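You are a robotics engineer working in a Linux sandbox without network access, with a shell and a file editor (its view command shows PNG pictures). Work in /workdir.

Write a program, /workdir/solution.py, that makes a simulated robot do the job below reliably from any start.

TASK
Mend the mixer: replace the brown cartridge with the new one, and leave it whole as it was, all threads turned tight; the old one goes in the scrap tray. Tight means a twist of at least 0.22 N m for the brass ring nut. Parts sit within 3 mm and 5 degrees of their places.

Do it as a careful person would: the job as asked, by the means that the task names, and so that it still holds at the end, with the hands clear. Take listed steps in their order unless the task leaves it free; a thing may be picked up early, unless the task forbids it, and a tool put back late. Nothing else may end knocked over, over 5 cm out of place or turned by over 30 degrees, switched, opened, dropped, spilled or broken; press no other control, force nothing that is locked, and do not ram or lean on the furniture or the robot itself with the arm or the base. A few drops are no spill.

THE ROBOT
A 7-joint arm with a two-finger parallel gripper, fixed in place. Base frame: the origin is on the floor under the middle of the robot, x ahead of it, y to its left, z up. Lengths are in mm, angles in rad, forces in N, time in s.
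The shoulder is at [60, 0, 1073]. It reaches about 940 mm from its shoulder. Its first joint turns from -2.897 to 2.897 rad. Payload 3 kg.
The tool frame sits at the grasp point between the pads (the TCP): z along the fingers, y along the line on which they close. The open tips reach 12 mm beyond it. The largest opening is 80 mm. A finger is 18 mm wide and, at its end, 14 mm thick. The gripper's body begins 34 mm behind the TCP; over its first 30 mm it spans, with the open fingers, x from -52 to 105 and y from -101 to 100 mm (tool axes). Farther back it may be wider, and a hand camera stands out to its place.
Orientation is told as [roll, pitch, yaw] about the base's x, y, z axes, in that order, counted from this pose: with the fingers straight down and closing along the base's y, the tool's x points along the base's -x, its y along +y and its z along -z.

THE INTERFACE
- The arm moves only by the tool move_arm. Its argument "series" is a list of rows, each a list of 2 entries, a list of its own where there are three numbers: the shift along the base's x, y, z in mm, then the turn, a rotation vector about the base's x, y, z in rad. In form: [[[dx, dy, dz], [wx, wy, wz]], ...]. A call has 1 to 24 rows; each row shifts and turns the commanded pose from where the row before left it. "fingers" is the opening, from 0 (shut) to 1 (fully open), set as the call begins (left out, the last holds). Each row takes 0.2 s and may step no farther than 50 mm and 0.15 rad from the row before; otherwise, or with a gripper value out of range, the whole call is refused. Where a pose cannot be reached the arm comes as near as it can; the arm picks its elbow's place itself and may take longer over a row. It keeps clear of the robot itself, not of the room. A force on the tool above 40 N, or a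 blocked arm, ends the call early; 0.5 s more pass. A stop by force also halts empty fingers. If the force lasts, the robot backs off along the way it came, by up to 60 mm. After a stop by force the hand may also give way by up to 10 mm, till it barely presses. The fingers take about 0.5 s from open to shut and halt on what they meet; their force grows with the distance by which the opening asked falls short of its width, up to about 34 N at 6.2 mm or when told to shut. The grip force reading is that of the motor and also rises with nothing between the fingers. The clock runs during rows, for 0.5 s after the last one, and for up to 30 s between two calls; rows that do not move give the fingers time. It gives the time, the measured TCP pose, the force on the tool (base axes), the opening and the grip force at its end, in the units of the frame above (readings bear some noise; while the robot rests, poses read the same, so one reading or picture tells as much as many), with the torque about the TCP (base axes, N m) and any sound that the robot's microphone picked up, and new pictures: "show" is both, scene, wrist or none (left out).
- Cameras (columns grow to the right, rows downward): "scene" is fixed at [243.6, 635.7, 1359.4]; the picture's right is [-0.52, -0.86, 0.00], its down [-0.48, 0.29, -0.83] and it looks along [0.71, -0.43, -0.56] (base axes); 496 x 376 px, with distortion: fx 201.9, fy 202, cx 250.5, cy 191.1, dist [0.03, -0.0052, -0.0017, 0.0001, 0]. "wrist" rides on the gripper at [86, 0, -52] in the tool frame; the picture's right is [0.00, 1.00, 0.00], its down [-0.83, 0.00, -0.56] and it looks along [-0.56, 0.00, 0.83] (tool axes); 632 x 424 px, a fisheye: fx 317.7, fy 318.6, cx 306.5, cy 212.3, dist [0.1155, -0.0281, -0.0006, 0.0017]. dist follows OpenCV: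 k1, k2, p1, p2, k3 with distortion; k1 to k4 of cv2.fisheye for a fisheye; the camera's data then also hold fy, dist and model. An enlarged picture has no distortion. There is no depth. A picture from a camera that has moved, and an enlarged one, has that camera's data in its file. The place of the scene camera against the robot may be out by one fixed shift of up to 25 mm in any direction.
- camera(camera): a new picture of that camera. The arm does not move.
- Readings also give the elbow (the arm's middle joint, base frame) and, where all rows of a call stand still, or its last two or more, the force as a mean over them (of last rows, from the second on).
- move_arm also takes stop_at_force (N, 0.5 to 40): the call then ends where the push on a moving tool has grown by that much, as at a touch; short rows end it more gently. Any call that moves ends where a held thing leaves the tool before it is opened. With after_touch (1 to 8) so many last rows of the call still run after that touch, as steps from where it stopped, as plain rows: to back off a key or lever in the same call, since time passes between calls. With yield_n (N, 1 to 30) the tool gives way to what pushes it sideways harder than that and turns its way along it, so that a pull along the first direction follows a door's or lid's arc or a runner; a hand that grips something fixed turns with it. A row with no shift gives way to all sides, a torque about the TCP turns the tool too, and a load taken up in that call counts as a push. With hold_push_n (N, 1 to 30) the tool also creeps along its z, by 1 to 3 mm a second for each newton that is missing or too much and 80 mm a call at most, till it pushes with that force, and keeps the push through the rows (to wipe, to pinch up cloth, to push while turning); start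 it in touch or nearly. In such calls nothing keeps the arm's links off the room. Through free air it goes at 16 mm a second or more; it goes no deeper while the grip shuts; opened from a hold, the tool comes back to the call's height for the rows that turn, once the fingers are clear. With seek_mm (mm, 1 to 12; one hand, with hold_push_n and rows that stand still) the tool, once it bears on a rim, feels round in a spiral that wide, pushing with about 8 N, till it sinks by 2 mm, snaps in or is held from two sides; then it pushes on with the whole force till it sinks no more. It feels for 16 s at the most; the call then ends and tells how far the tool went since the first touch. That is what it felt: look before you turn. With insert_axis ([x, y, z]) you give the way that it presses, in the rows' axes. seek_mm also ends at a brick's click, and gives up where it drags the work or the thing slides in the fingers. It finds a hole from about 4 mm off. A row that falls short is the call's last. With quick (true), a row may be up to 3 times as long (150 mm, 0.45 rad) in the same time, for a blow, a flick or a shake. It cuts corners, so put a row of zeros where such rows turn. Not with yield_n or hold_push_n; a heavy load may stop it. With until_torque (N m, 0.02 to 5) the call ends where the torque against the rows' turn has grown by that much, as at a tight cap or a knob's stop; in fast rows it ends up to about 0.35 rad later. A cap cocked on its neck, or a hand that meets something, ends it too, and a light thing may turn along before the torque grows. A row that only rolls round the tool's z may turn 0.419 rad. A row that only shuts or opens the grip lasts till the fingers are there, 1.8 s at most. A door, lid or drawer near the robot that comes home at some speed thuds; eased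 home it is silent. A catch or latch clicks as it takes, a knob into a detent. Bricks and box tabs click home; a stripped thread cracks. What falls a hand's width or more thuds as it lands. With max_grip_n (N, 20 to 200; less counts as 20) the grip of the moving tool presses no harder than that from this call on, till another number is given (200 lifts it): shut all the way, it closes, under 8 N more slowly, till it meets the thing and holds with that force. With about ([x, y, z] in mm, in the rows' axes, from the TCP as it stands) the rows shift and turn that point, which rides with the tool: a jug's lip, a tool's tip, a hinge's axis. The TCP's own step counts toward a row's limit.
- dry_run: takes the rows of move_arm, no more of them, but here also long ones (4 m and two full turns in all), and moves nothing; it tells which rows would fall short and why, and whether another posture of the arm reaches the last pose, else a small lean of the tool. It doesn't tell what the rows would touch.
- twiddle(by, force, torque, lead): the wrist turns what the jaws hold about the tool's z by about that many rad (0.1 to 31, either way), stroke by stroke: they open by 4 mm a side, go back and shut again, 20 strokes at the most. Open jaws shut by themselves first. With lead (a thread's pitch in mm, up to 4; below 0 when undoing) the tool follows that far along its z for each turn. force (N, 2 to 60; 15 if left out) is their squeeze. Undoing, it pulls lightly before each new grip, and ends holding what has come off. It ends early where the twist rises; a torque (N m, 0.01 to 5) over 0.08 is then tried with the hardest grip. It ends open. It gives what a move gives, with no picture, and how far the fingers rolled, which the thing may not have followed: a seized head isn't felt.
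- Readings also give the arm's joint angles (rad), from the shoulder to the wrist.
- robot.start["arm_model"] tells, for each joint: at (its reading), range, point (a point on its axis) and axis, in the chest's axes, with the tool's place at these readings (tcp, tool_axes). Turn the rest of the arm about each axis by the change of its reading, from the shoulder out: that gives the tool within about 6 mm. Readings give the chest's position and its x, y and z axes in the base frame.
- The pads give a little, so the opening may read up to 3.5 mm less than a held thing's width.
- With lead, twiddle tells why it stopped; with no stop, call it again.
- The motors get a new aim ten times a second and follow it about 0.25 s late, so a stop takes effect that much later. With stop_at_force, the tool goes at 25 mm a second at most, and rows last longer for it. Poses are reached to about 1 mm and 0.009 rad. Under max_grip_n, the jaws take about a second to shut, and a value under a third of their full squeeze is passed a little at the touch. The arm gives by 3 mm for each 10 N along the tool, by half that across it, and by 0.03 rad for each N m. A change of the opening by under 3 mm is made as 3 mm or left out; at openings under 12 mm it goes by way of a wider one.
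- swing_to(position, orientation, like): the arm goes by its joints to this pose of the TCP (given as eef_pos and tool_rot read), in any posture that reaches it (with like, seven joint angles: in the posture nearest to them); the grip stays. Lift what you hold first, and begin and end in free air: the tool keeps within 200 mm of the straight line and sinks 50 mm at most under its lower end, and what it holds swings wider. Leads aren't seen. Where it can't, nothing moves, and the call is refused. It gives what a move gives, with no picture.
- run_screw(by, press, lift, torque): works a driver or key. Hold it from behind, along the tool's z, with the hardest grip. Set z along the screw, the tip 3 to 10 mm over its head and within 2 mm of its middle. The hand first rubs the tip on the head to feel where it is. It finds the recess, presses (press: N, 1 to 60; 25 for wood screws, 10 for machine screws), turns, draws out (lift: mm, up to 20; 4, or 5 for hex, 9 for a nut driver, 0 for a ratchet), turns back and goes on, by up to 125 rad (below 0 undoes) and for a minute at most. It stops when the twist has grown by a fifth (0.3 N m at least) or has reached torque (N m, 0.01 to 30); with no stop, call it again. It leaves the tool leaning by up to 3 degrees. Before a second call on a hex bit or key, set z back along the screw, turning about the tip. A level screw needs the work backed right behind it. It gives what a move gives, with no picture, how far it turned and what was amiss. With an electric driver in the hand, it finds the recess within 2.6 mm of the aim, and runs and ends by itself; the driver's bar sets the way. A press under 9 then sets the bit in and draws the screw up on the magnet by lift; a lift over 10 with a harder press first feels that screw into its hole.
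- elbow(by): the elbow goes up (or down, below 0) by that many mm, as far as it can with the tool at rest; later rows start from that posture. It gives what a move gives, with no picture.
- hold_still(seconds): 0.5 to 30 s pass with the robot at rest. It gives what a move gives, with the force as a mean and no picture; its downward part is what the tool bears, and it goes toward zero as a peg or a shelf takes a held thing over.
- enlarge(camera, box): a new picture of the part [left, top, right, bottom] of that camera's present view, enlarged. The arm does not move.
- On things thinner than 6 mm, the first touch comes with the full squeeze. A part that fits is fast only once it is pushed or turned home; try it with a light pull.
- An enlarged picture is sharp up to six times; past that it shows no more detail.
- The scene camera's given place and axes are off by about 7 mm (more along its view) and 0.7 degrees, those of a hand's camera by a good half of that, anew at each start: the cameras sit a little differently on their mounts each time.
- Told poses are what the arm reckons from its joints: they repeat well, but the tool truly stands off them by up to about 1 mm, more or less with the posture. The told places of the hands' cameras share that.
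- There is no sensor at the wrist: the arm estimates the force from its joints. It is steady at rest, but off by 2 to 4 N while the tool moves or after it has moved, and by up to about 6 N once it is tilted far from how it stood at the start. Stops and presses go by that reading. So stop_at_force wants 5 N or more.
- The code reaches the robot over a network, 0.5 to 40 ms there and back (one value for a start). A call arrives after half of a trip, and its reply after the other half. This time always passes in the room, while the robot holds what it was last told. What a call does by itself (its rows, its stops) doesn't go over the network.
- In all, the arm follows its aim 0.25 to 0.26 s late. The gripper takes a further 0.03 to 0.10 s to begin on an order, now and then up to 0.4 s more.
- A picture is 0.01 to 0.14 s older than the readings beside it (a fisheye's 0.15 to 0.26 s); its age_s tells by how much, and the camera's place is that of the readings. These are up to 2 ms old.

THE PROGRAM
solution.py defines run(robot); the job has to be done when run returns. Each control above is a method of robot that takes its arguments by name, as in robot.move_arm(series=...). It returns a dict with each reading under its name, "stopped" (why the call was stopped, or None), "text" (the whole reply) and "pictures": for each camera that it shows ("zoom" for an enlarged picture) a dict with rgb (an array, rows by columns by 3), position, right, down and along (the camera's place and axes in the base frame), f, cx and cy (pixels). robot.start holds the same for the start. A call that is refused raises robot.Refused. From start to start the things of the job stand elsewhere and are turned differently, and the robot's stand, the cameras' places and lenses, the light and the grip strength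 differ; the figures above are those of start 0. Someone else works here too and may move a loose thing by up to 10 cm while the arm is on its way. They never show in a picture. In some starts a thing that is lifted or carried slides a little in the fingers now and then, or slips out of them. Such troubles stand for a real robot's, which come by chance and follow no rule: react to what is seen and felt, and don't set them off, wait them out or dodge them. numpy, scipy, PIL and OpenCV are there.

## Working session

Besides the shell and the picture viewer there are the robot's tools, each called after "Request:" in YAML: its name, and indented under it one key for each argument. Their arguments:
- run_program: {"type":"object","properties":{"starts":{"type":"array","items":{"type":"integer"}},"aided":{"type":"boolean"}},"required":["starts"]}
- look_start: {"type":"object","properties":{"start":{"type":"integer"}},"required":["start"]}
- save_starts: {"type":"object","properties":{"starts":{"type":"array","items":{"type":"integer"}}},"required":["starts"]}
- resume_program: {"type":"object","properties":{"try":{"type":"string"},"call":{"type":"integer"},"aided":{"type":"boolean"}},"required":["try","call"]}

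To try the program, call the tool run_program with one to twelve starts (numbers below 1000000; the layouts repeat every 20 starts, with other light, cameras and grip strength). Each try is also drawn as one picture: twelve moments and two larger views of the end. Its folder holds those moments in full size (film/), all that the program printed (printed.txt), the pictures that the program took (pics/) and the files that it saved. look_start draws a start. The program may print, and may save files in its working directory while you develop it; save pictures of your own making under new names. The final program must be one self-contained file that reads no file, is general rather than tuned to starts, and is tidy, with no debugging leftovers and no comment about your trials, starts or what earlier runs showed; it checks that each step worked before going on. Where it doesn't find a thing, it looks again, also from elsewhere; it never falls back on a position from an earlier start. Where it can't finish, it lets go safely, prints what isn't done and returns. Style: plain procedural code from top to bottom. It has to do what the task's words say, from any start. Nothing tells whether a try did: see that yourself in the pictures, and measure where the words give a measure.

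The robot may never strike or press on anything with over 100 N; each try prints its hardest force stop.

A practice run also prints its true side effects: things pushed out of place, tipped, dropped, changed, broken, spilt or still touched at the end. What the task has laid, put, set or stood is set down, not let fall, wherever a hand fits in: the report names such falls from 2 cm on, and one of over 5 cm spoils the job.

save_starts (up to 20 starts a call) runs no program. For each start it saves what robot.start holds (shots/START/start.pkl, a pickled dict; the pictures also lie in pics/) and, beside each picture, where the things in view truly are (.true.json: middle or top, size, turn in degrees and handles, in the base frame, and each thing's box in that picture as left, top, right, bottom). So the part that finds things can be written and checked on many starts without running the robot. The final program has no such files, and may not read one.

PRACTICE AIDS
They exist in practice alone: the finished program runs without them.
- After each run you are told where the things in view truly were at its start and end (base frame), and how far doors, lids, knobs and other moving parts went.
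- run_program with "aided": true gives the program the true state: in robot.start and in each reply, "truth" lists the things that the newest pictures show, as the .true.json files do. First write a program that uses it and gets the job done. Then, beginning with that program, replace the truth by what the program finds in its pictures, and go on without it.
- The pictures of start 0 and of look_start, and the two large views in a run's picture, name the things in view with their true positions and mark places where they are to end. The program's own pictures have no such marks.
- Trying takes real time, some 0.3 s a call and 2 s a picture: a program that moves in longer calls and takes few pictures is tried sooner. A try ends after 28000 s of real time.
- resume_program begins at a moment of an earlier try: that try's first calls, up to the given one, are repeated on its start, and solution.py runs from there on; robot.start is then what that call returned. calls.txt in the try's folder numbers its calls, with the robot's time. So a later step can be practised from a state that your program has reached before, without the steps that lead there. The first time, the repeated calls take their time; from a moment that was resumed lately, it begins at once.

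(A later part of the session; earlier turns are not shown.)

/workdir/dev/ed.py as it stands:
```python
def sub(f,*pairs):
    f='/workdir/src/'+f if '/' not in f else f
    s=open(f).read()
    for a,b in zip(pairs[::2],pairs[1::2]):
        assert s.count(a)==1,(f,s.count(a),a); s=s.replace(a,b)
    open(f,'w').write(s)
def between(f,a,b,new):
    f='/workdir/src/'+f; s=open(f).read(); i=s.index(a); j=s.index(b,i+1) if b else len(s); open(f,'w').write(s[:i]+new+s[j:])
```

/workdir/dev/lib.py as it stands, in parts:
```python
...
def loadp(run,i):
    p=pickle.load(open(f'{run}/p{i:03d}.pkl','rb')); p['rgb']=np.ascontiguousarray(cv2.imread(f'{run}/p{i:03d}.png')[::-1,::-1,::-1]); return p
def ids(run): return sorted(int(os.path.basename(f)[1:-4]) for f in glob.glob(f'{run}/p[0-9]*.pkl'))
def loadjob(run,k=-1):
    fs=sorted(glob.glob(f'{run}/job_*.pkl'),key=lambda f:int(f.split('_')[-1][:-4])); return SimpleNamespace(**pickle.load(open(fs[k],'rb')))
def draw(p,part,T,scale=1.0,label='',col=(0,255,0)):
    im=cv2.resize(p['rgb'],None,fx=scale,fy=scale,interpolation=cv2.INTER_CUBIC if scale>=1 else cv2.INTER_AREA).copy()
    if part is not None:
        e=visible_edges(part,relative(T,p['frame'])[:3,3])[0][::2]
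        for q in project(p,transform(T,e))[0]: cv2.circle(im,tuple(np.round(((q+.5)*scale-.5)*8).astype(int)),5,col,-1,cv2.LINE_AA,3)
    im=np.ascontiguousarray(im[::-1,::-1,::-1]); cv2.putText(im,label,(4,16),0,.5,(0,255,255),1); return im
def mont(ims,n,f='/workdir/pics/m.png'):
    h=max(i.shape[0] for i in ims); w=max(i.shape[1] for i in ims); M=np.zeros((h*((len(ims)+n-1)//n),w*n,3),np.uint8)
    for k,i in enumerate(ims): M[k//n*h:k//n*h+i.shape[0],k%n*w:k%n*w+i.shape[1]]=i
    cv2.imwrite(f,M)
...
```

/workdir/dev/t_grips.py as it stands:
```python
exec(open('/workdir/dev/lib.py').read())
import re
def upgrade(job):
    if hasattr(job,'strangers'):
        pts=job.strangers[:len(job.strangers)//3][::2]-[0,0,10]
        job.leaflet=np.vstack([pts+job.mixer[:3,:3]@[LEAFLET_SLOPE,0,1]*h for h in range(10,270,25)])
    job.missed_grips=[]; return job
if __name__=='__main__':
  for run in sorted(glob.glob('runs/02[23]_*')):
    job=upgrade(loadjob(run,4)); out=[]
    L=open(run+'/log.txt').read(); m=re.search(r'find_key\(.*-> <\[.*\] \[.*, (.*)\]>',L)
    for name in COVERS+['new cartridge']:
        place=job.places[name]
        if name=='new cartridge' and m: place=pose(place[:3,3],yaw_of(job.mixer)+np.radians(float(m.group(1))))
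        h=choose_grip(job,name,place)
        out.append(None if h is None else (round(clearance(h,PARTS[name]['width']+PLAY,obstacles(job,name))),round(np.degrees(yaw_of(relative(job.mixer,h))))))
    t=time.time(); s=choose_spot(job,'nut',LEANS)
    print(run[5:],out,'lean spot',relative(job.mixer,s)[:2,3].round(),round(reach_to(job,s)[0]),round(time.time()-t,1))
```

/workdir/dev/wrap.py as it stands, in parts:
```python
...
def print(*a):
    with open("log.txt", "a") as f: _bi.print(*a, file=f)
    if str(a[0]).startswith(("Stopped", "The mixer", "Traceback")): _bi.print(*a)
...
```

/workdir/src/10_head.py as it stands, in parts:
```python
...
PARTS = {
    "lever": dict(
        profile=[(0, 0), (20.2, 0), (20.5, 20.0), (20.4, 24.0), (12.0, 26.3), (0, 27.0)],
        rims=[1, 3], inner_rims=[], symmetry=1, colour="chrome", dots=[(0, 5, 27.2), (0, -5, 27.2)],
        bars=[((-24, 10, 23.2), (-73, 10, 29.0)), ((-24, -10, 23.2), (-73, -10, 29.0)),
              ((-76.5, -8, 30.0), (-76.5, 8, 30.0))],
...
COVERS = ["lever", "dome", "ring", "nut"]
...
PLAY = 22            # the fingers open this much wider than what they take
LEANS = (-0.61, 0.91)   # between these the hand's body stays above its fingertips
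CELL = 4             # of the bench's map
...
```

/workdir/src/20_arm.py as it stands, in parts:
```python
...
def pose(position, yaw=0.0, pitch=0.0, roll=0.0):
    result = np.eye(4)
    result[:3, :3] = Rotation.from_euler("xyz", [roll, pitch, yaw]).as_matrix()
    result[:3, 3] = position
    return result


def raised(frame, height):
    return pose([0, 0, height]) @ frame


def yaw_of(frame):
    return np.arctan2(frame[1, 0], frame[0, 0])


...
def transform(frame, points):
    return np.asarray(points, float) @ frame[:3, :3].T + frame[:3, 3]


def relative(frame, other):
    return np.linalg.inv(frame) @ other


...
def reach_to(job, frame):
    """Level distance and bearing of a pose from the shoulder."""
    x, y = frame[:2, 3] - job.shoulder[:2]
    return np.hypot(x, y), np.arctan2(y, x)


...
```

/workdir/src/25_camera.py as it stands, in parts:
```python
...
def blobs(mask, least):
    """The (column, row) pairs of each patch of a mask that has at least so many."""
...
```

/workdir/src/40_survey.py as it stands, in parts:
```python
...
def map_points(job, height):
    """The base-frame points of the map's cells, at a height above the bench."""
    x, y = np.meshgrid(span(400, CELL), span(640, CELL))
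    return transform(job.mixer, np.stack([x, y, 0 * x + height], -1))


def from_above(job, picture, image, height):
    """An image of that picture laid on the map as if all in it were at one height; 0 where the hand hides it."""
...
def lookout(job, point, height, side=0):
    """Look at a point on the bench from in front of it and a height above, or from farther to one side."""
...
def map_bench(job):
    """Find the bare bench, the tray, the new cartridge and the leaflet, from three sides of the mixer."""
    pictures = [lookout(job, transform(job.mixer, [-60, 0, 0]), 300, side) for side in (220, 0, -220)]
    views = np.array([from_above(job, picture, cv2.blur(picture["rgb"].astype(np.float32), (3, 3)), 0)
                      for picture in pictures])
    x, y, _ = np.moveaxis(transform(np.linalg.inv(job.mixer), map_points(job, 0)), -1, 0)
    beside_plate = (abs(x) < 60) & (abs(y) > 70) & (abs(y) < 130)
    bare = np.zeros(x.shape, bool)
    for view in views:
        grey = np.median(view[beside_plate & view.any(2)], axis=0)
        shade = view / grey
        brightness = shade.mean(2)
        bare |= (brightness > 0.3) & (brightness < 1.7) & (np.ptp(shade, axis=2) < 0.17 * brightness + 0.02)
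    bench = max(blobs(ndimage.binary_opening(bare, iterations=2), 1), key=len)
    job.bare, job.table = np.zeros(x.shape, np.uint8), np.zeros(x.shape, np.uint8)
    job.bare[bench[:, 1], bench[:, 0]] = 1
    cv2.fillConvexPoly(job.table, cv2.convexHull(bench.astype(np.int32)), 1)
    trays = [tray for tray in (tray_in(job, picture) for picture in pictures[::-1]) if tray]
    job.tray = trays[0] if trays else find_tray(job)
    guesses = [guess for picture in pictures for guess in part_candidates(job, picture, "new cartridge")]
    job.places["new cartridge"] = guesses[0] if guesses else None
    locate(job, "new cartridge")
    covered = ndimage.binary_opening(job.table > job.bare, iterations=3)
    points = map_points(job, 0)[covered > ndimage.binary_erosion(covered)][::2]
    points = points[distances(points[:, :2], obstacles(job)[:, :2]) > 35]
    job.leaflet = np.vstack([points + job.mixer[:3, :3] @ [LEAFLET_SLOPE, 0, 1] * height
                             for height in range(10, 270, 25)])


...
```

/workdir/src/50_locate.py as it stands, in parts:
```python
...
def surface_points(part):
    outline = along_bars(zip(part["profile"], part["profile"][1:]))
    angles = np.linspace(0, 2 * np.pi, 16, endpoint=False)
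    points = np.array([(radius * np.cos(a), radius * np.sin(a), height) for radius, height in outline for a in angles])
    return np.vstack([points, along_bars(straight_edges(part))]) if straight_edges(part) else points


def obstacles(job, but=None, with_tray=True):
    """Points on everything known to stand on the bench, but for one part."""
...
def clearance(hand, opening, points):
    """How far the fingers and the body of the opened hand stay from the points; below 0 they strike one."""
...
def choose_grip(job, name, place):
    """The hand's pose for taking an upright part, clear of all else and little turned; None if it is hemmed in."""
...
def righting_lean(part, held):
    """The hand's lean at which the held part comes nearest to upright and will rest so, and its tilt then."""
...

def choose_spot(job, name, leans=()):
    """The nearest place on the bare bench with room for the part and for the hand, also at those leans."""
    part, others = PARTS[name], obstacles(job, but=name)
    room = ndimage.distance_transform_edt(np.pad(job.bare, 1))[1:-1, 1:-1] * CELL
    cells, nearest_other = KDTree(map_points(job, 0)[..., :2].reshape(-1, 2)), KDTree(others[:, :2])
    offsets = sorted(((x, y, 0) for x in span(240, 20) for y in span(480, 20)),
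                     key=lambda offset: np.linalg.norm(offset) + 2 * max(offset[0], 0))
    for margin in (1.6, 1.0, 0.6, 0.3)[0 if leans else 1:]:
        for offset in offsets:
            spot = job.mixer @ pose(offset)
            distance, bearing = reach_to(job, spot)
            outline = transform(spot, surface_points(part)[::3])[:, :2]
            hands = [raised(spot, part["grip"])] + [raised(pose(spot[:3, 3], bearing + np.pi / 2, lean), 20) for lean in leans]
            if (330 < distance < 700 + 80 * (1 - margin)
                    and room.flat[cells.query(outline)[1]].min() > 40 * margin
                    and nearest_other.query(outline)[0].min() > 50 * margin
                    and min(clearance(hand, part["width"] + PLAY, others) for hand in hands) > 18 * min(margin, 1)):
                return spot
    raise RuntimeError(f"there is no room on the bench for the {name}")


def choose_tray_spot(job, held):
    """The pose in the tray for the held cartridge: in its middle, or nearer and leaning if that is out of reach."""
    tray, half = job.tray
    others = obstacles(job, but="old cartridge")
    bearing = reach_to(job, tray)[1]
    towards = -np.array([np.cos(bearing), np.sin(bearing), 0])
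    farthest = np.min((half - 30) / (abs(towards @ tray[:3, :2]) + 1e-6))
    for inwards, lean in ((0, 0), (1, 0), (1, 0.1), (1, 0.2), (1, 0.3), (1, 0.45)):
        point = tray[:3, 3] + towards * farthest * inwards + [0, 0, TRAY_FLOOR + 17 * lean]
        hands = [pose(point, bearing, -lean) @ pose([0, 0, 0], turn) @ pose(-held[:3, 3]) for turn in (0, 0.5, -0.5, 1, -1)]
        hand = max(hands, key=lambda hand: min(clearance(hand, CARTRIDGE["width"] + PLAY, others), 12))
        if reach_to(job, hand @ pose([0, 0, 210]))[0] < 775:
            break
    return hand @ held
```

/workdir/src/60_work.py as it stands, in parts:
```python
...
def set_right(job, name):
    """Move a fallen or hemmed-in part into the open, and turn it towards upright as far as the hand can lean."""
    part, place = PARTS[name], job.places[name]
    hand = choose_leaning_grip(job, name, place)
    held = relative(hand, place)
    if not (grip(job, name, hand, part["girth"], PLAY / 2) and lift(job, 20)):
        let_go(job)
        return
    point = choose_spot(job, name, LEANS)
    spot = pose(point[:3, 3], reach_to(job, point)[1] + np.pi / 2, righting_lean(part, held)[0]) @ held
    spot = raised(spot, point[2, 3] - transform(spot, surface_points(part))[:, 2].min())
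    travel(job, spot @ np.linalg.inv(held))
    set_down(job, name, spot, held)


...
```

View /tmp/m.png

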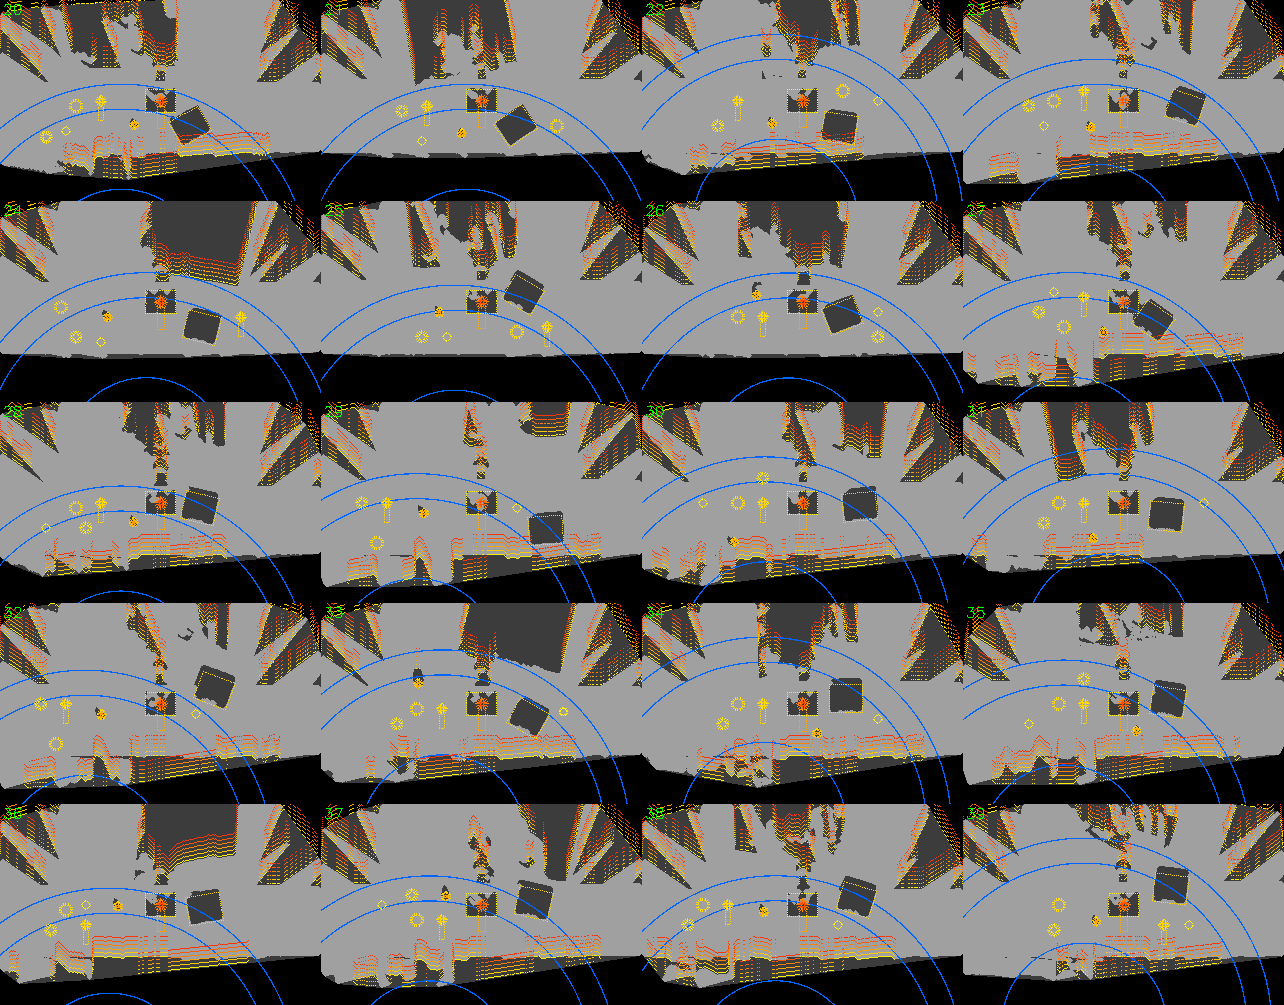

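```bash
cd /workdir && cat > /tmp/t.py <<'E'
exec(open('/workdir/dev/t_grips.py').read().split("if __name__")[0])
ims=[]
for run in ['runs/022_start20','runs/022_start27','runs/023_start29','runs/023_start34']:
    ps=[p for p in (loadp(run,i) for i in ids(run)[:20]) if p.get('model')=='fisheye' and p['mixer'] is not None][:3]
    for p in ps: ims.append(draw(p,None,None,0.8,run[-2:]+' '+str(p['id'])))
mont(ims,3,'/tmp/m.png')
E
python /tmp/t.py
```

```text
(no output)
```

View /tmp/m.png

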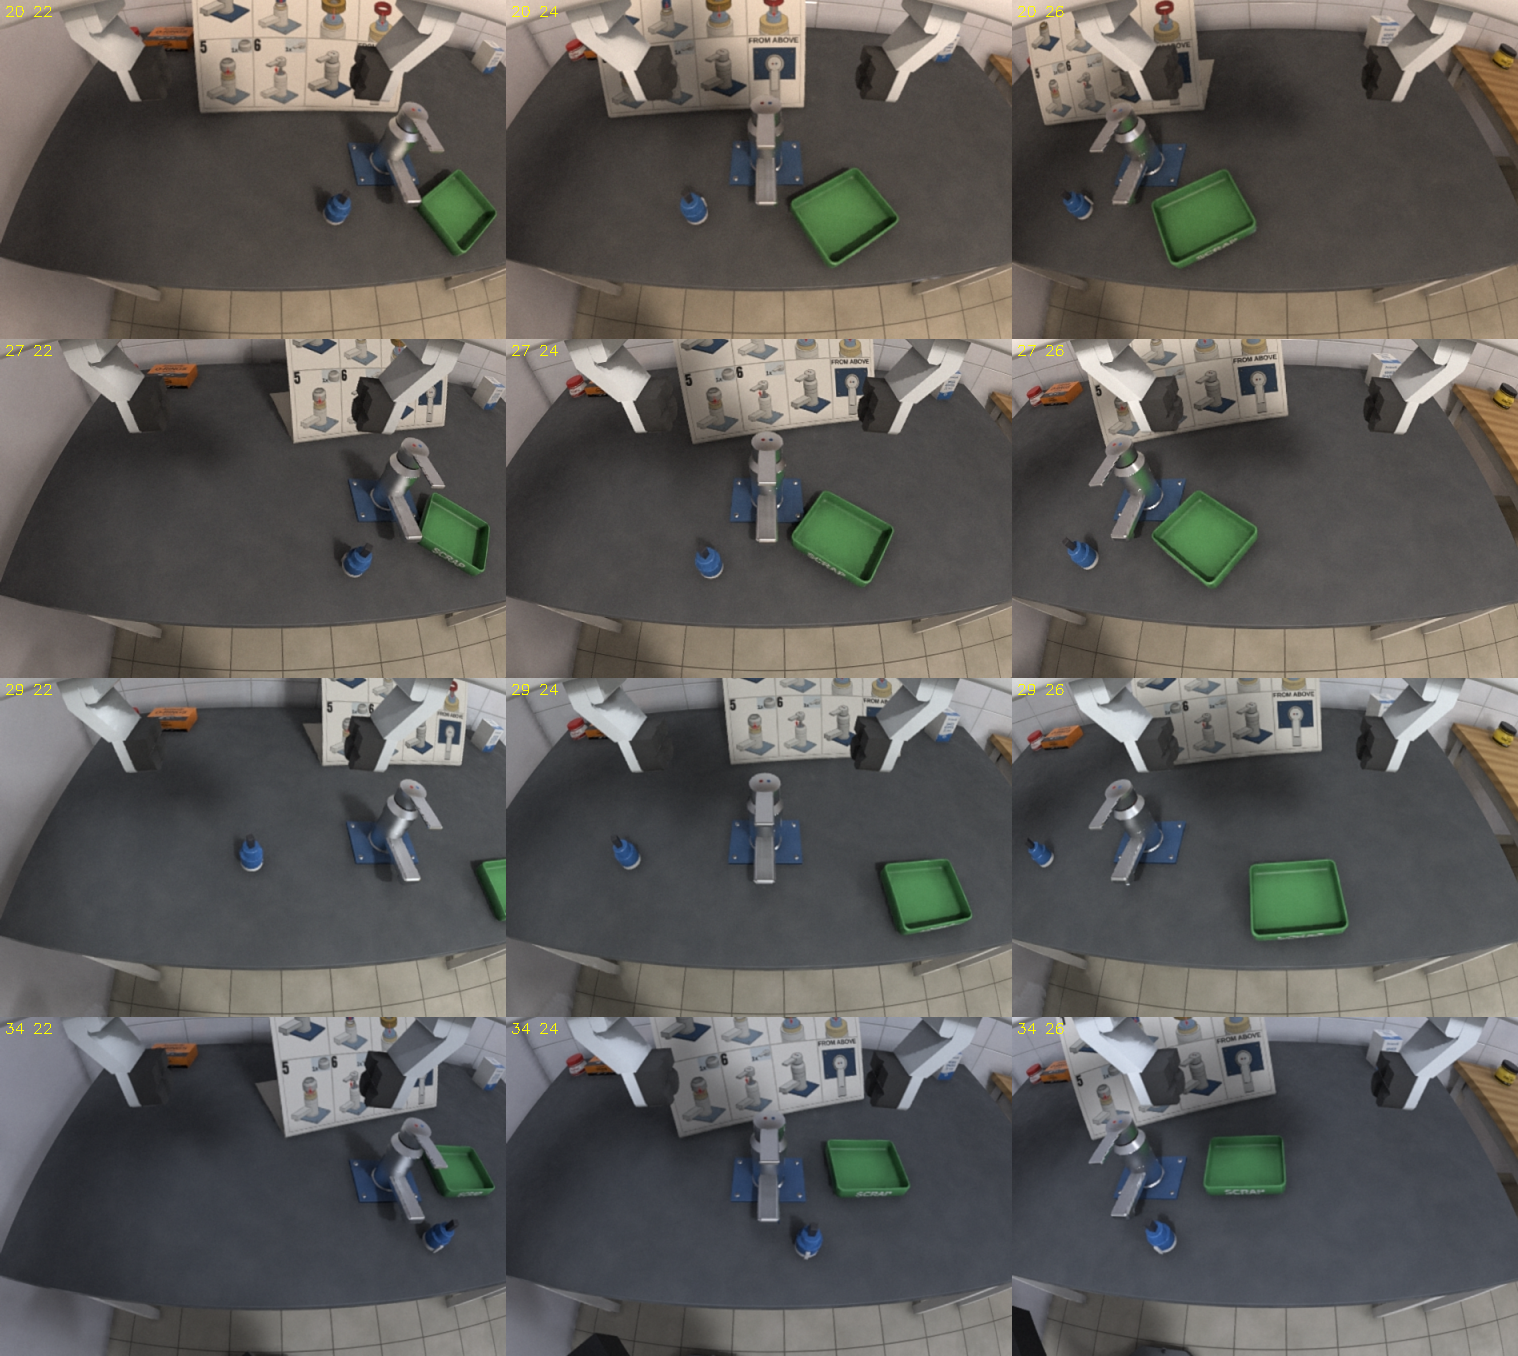

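```bash
cd /workdir && cat > /tmp/e3.py <<'E'
import sys; sys.path.insert(0,'/workdir/dev')
from ed import *
between('40_survey.py','def map_bench(','    trays = [','''def bare_bench(picture):
    """1 where the picture shows bare bench: its largest stretch that is even and not much brighter than its middle."""
    image = np.log(cv2.GaussianBlur(picture["rgb"].astype(np.float32), (0, 0), 1.5).mean(2) + 10)
    even = np.hypot(*np.gradient(image)) < 0.018
    for _ in range(2):
        columns, rows = max(blobs(ndimage.binary_opening(even, iterations=2), 1), key=len).T
        even &= image < np.median(image[rows, columns]) + 0.3
    bench = np.zeros(image.shape, np.uint8)
    bench[rows, columns] = 1
    return bench


def map_bench(job):
    """Find the bare bench, the tray, the new cartridge and the leaflet, from three sides of the mixer."""
    pictures = [lookout(job, transform(job.mixer, [-60, 0, 0]), 300, side) for side in (220, 0, -220)]
    job.bare = np.max([from_above(job, picture, bare_bench(picture), 0) for picture in pictures], axis=0)
    job.table = cv2.fillConvexPoly(0 * job.bare, cv2.convexHull(cv2.findNonZero(job.bare)), 1)
''')
E
python /tmp/e3.py; cat > dev/t_map.py <<'E'
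exec(open('/workdir/dev/t_grips.py').read().split("if __name__")[0])
def remap(run,k=4):
    job=upgrade(loadjob(run,k))
    ps=[p for p in (loadp(run,i) for i in ids(run)[:22]) if p.get('model')=='fisheye' and p['mixer'] is not None][:3]
    it=iter(ps); G=globals(); keep={n:G[n] for n in ('lookout','locate')}; old=dict(job.places); first=loadjob(run,0).places
    job.reading=dict(job.reading,opening=80); job.places=dict(first)
    G['lookout']=lambda *a: next(it)
    def loc(job,n): job.places[n]=first[n]
    G['locate']=loc
    map_bench(job); G.update(keep); job.places=old; return job
if __name__=='__main__':
  ims=[]
  for run in sorted(sum((glob.glob(a) for a in sys.argv[1:]),[])):
    job=remap(run)
    im=np.dstack([job.table*60+job.bare*100]*3).astype(np.uint8)
    P=map_points(job,0); d=np.hypot(P[...,0]-job.shoulder[0],P[...,1]-job.shoulder[1])
    for r in (330,650,750): im[abs(d-r)<2.5]=(255,100,0)
    o=transform(np.linalg.inv(job.mixer),obstacles(job))
    for x,y,z in o:
        i,j=int((y+640)/4),int((x+400)/4)
        if 0<=i<im.shape[0] and 0<=j<im.shape[1] and z<140: im[i,j]=(0,int(255-z*1.5),255)
    for l in open(run+'/log.txt'):
        if l.startswith('END') and 'leaflet' in l:
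            t=eval(l[4:]); T=relative(job.mixer,pose(t['centre'],np.radians(t['yaw'])))
            q=transform(T,[(a*210,b*96.5,0) for a,b in ((-1,-1),(1,-1),(1,1),(-1,1))])
            cv2.polylines(im,[np.round(np.c_[(q[:,0]+400)/4,(q[:,1]+640)/4]).astype(np.int32)],True,(0,255,0))
    im=np.ascontiguousarray(im.transpose(1,0,2)[::-1,::-1]); cv2.putText(im,run[-2:],(2,14),0,.5,(0,255,0),1); ims.append(im)
  mont(ims,4,'/tmp/m.png')
E
python dev/t_map.py 'runs/02[23]_*'
```

```text
(no output)
```

View /tmp/m.png

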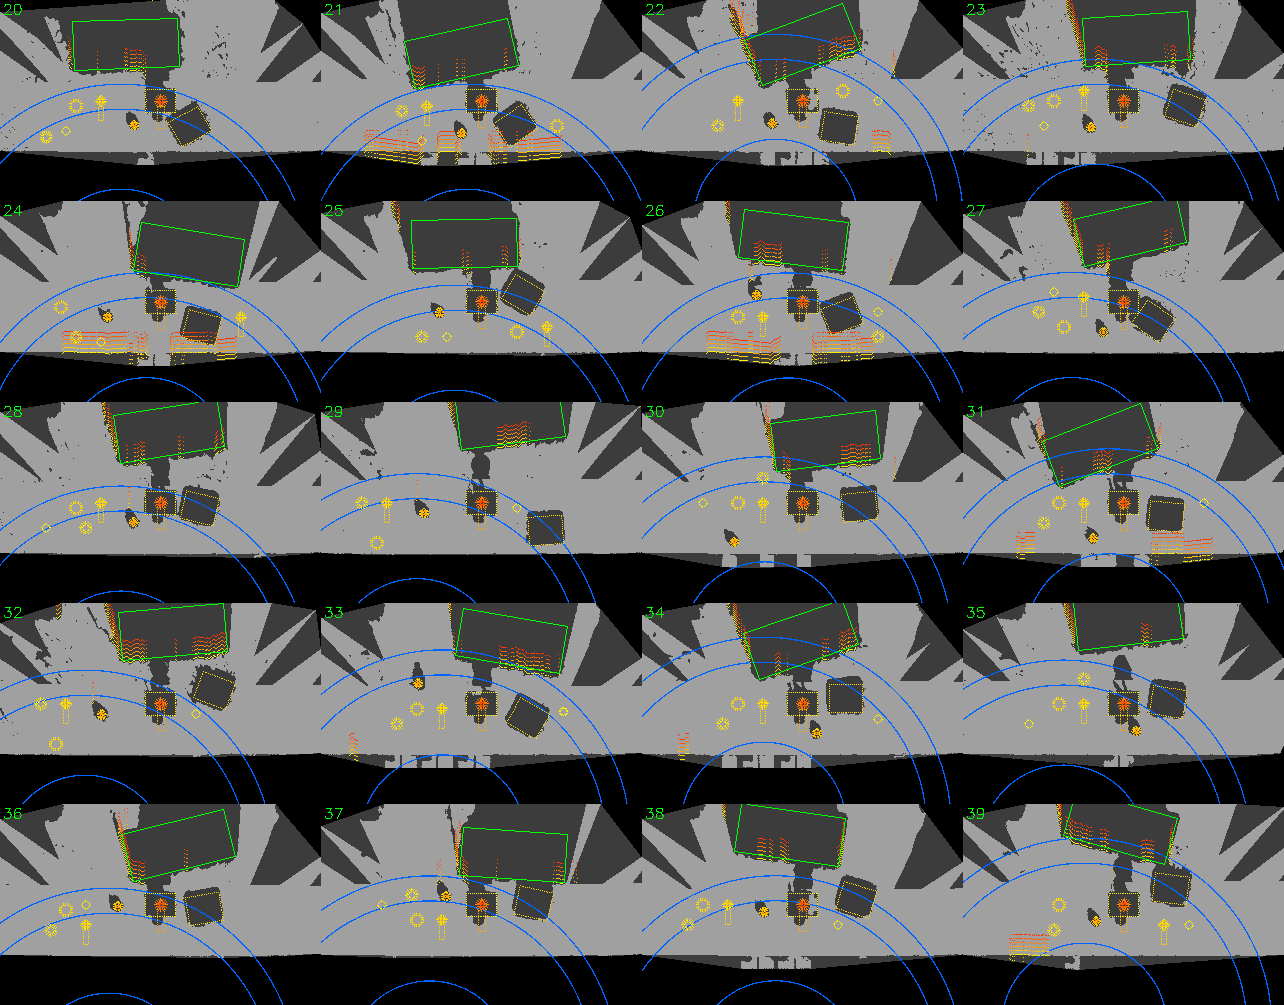

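```bash
cd /workdir && cat > /tmp/e4.py <<'E'
import sys; sys.path.insert(0,'/workdir/dev')
from ed import *
sub('40_survey.py','''    job.table = cv2.fillConvexPoly(''','''    front = int(np.median(job.bare.argmax(axis=1)))
    job.bare[:, :front] = 0
    job.table = cv2.fillConvexPoly(''','covered = ndimage.binary_opening(job.table > job.bare, iterations=3)','covered = ndimage.binary_opening(job.table > job.bare, np.ones((17, 17)))',
'''    even = np.hypot(*np.gradient(image)) < 0.018
''','''    slope = np.hypot(*np.gradient(image))
    even = slope < 0.01 + 2 * np.median(slope)
''')
sub('/workdir/dev/t_map.py','job.places=dict(first)','job.places=dict(first); job.leaflet=np.empty((0,3))')
E
python /tmp/e4.py; python dev/t_map.py 'runs/02[23]_*'
```

```text
(no output)
```

View /tmp/m.png

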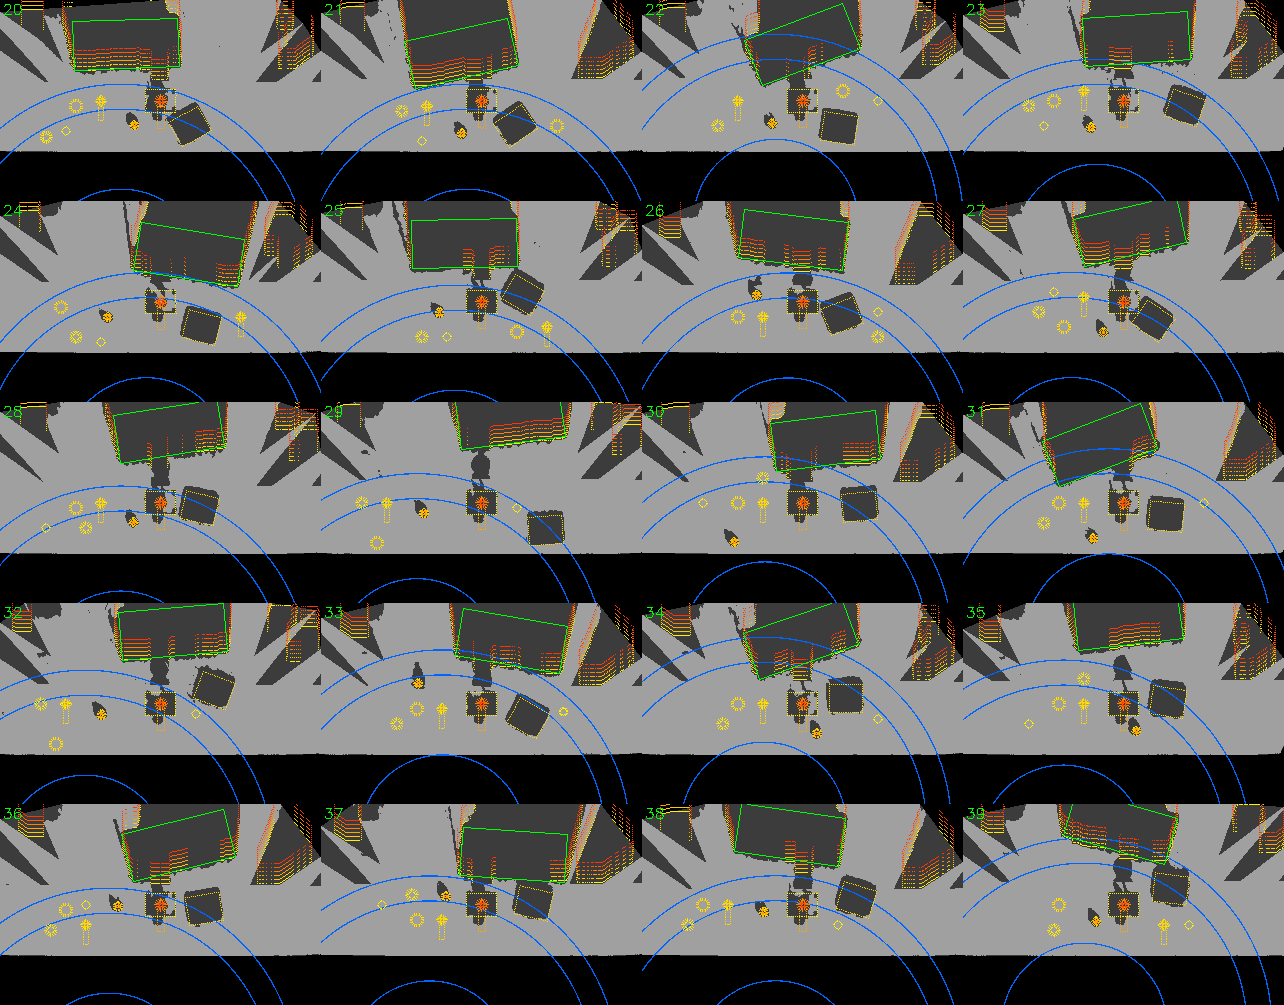

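```bash
cd /workdir && python - <<'E'
import sys; sys.path.insert(0,'/workdir/dev')
from ed import *
sub('40_survey.py','ndimage.binary_erosion(covered)][::2]','ndimage.binary_erosion(covered)]')
E
cat > /tmp/t.py <<'E'
exec(open('/workdir/dev/t_map.py').read().split("if __name__")[0])
for run in sorted(glob.glob('runs/02[23]_*')):
    job=remap(run,0); out=[]
    L=open(run+'/log.txt').read(); m=re.search(r'find_key\(.*-> <\[.*\] \[.*, (.*)\]>',L)
    t=time.time()
    for name in COVERS: job.places[name]=choose_spot(job,name)
    t1=time.time()-t
    for name in COVERS+['new cartridge']:
        place=job.places[name]
        if name=='new cartridge' and m: place=pose(place[:3,3],yaw_of(job.mixer)+np.radians(float(m.group(1))))
        h=choose_grip(job,name,place)
        out.append(None if h is None else (*relative(job.mixer,h)[:2,3].round().astype(int).tolist(),round(clearance(h,PARTS[name]['width']+PLAY,obstacles(job,name))),round(np.degrees(yaw_of(relative(job.mixer,h))))))
    t=time.time()
    try: s=choose_spot(job,'nut',LEANS); r=(relative(job.mixer,s)[:2,3].round(),round(reach_to(job,s)[0]))
    except RuntimeError: r='NONE'
    print(run[-2:],out,'lean',r,round(t1,1),round(time.time()-t,1))
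E
OMP_NUM_THREADS=1 python /tmp/t.py
```

```text
Traceback (most recent call last):
  File "/tmp/t.py", line 1, in <module>
    exec(open('/workdir/dev/t_map.py').read().split("if __name__")[0])
    ~~~~^^^^^^^^^^^^^^^^^^^^^^^^^^^^^^^^^^^^^^^^^^^^^^^^^^^^^^^^^^^^^^
  File "<string>", line 1
    exec(open('/workdir/dev/t_grips.py').read().split("
                                                      ^
SyntaxError: unterminated string literal (detected at line 1)
```

```bash
cd /workdir && sed -i '1s/.*/exec(open("\/workdir\/dev\/t_map.py").read().rsplit("\\nif __name__",1)[0])/' /tmp/t.py && OMP_NUM_THREADS=1 python /tmp/t.py
```

```text
20 [(0, 240, 21, 0), (-20, 340, 23, 0), (-140, -280, 22, 0), (-140, 300, 24, 0), (-96, 107, 37, -37)] lean (array([-120.,  480.]), 651) 0.9 2.0
21 [(-20, 220, 28, 0), (-100, -300, 25, 0), (-60, 340, 21, 0), (-120, 420, 41, 0), (-131, 81, 23, 33)] lean (array([-140.,  480.]), 690) 1.0 1.9
22 [(0, 260, 25, 0), (40, -160, 27, 0), (0, -300, 22, 0), (-100, -300, 26, 0), (-91, 123, 23, 15)] lean (array([-100., -380.]), 621) 0.8 0.4
23 [(0, 280, 22, 0), (40, 160, 26, 0), (-140, -140, 22, 0), (-140, 340, 24, 0), (-107, 132, 67, -72)] lean (array([-60., 480.]), 644) 0.8 0.5
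24 [(-60, -320, 28, 0), (-20, 360, 35, 0), (-140, 340, 26, 0), (-140, -420, 22, 0), (-61, 213, 65, -88)] lean (array([-160., -460.]), 702) 1.3 3.7
25 [(-20, 300, 18, 0), (-120, -140, 25, 0), (-140, 140, 25, 0), (-140, -240, 20, 0), (-44, 170, 59, -42)] lean (array([-140., -320.]), 692) 0.7 0.9
26 [(-80, 140, 22, 0), (-60, 240, 23, 0), (-40, -300, 22, 0), (0, 320, 20, 0), (27, 185, 62, -15)] lean (array([-140., -380.]), 661) 0.7 1.1
27 [(20, 160, 25, 0), (-120, 220, 26, 0), (-140, -240, 22, 0), (0, 260, 20, 0), (-122, 82, 37, -31)] lean (array([-20., 400.]), 644) 0.7 0.4
28 [(0, 240, 19, 0), (-20, 340, 23, 0), (-140, -260, 22, 0), (-140, 300, 24, 0), (-77, 109, 23, -101)] lean (array([-120.,  480.]), 650) 0.9 2.1
29 [(0, 380, 22, 0), (-120, 460, 23, 0), (-140, 140, 25, 0), (-140, 240, 33, 0), (-41, 232, 64, 24)] lean (array([ 80., 220.]), 716) 1.1 3.2
30 [(0, 160, 22, 0), (0, 260, 23, 0), (-140, -140, 25, 0), (-140, -300, 29, 0), (-156, 275, 71, -2)] lean (array([-60., 440.]), 585) 0.7 0.5
31 [(0, 180, 22, 0), (0, 280, 23, 0), (-140, 260, 21, 0), (0, -320, 26, 0), (-143, 123, 39, 12)] lean (array([ -80., -400.]), 646) 0.7 0.4
32 [(-80, -140, 24, 0), (-120, 360, 21, 0), (-140, 140, 25, 0), (-140, 240, 20, 0), (-44, 237, 64, 12)] lean (array([  0., 480.]), 642) 0.8 1.3
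33 [(-80, 140, 22, 0), (-20, 220, 25, 0), (-120, 260, 21, 0), (-40, 320, 20, 0), (81, 255, 62, -3)] lean (array([-40., 420.]), 562) 0.7 0.5
34 [(0, 160, 29, 0), (-120, -200, 31, 0), (-140, 200, 21, 0), (0, 260, 22, 0), (-118, -56, 7, 83)] lean (array([  0., 360.]), 526) 0.6 0.4
35 [(0, 160, 22, 0), (0, 260, 23, 0), (-120, -200, 24, 0), (-100, 240, 22, 0), None] lean (array([-100.,  420.]), 509) 0.6 0.5
36 [(-80, 300, 24, 0), (-100, 140, 25, 0), (-140, -200, 22, 0), (-20, 380, 24, 0), (-6, 172, 11, 47)] lean (array([-160., -320.]), 742) 0.8 2.9
37 [(-80, 140, 24, 0), (-120, -140, 25, 0), (-60, 260, 21, 0), (-140, -240, 20, 0), (34, 144, 48, -68)] lean (array([-100.,  420.]), 576) 0.6 0.4
38 [(0, 300, 31, 0), (-100, -140, 25, 0), (-120, 140, 25, 0), (-140, -240, 20, 0), (-28, 156, 50, -43)] lean (array([-140., -380.]), 695) 0.7 1.2
39 [(-80, -140, 22, 0), (-80, -240, 23, 0), (0, 260, 33, 0), (-140, 240, 23, 0), (-67, 111, 43, -86)] lean (array([-80., 400.]), 472) 0.7 0.5
```

```bash
cd /workdir && cat > /tmp/e5.py <<'E'
import sys; sys.path.insert(0,'/workdir/dev')
from ed import *
between('50_locate.py','def choose_spot(','def choose_tray_spot(','''def choose_spot(job, name, leans=()):
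    """A place on the bench near the mixer and off the edge, with room for the part and the hand, also at those leans."""
    part, others, cells = PARTS[name], obstacles(job, but=name), map_points(job, 0)
    outline = surface_points(part)[::5]
    to_edge = ndimage.distance_transform_edt(np.pad(job.table, 1))[1:-1, 1:-1] * CELL
    nearest_other = KDTree(np.vstack([others, cells[job.bare == 0]])[:, :2])
    costs = np.linalg.norm(cells - job.mixer[:3, 3], axis=2) + (6 if leans else 2) * np.maximum(125 - to_edge, 0)
    points = cells[::4, ::4].reshape(-1, 3)[np.argsort(costs[::4, ::4], axis=None)]
    for margin in (1.0, 0.6, 0.3):
        for point in points:
            spot = pose(point, yaw_of(job.mixer))
            distance, bearing = reach_to(job, spot)
            if not 330 < distance < 780 - 60 * margin:
                continue
            if nearest_other.query(transform(spot, outline)[:, :2])[0].min() < 45 * margin:
                continue
            hands = [raised(spot, part["grip"])] + [raised(pose(point, bearing + np.pi / 2, lean), 20) for lean in leans]
            if all(clearance(hand, part["width"] + PLAY, others) > 15 * margin for hand in hands):
                return spot
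    raise RuntimeError(f"there is no room on the bench for the {name}")


''')
sub('60_work.py','''    point = choose_spot(job, name, LEANS)
    spot = pose(point[:3, 3], reach_to(job, point)[1] + np.pi / 2, righting_lean(part, held)[0]) @ held
''','''    lean, tilt = righting_lean(part, held)
    point = choose_spot(job, name, [lean] if tilt < part["steady"] else LEANS)
    spot = pose(point[:3, 3], reach_to(job, point)[1] + np.pi / 2, lean) @ held
''')
sub('/tmp/t.py',"    t1=time.time()-t\n","    t1=time.time()-t; job.places['old cartridge']=job.tray[0]\n")
E
python /tmp/e5.py; OMP_NUM_THREADS=1 python /tmp/t.py
```

```text
20 [(32, 224, 18, 0), (-64, 304, 22, 0), (-112, -272, 22, 0), (-16, 400, 20, 0), (-96, 107, 37, -37)] lean (array([-80., 496.]), 693) 0.2 0.1
21 [(-16, 208, 17, 0), (-64, -288, 27, 0), (-32, 288, 17, 0), (-64, 368, 20, 0), (-131, 81, 23, 33)] lean (array([-96., 448.]), 707) 0.2 0.1
22 [(96, -144, 17, 0), (16, -240, 23, -11), (112, -224, 16, 0), (0, 256, 20, 0), (-91, 123, 23, 15)] lean (array([-32., 336.]), 508) 0.3 0.3
23 [(64, 176, 22, 0), (0, 272, 23, 0), (96, 256, 16, 0), (-128, -144, 26, 0), (-107, 132, 64, -72)] lean (array([-80., 432.]), 601) 0.2 0.2
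24 [(-16, -304, 28, 0), (0, 352, 27, 0), (-144, 144, 19, 0), (-96, 352, 26, 0), (-61, 213, 63, -88)] lean (array([-96., 512.]), 705) 0.4 0.2
25 [(-80, -256, 21, 0), (-128, -144, 23, 0), (-128, 144, 20, 0), (0, 304, 21, 0), (-44, 170, 55, -42)] lean (array([-64., 368.]), 673) 0.3 0.1
26 [(-64, 144, 20, 0), (-64, 240, 23, 0), (-16, -288, 18, 0), (0, 320, 20, 0), (27, 185, 60, -15)] lean (array([ -80., -400.]), 719) 0.2 0.2
27 [(32, 144, 17, 0), (-64, 224, 22, 0), (48, 224, 16, 0), (0, 304, 20, 0), (-122, 82, 37, -31)] lean (array([ 16., 416.]), 683) 0.2 0.2
28 [(0, 240, 19, 0), (0, 336, 23, 0), (-112, -272, 22, 0), (-96, 320, 22, 0), (-77, 109, 23, -101)] lean (array([-80., 496.]), 692) 0.2 0.1
29 [(0, 368, 24, 0), (-128, 144, 24, 0), (-128, 240, 16, 0), (-48, 448, 19, 0), (-41, 232, 62, 24)] lean (array([-96., 544.]), 610) 0.4 0.3
30 [(0, 144, 17, 0), (80, 192, 20, 0), (-16, 224, 17, 0), (48, 288, 20, 0), (-156, 275, 74, -2)] lean (array([ 80., 384.]), 689) 0.2 0.2
31 [(32, 144, 18, 0), (-16, 240, 17, 0), (80, -224, 17, 0), (48, -304, 20, 0), (-143, 123, 39, 12)] lean (array([ -64., -400.]), 657) 0.2 0.4
32 [(-64, -144, 20, 0), (96, 208, 19, 0), (-128, 144, 20, 0), (96, 304, 19, 0), (-44, 237, 83, 12)] lean (array([-32., 432.]), 599) 0.3 0.2
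33 [(0, 144, 18, 0), (-16, 240, 23, 0), (-112, 208, 18, 0), (-80, 320, 20, 0), (81, 255, 62, -3)] lean (array([-64., 416.]), 539) 0.3 0.3
34 [(0, 144, 18, 0), (0, 240, 23, 0), (-96, 224, 18, 0), (-112, -192, 23, 0), (-118, -56, 10, 83)] lean (array([ -80., -384.]), 674) 0.2 0.4
35 [(0, 144, 17, 0), (96, 144, 18, 0), (16, 224, 17, 0), (-80, 224, 19, 0), (-108, -49, 10, 99)] lean (array([-64., 368.]), 528) 0.2 0.3
36 [(-80, 288, 17, 0), (-96, 144, 27, 0), (0, 304, 19, 0), (-32, 384, 20, 0), (-6, 172, 12, 47)] lean (array([-80., 480.]), 664) 0.2 0.2
37 [(-64, 144, 20, 0), (-48, 240, 19, 0), (-112, -144, 22, 0), (48, 272, 16, 0), (34, 144, 48, -68)] lean (array([-80., 416.]), 594) 0.2 0.2
38 [(0, 288, 20, 0), (-112, -144, 29, 0), (-112, 144, 20, 0), (-80, -336, 26, 0), (-28, 156, 50, -43)] lean (array([-80., 480.]), 669) 0.3 0.2
39 [(-64, -144, 17, 0), (80, 144, 18, 0), (-80, -224, 17, 0), (0, 240, 16, 0), (-67, 111, 43, -86)] lean (array([  0., 320.]), 511) 0.2 0.3
```

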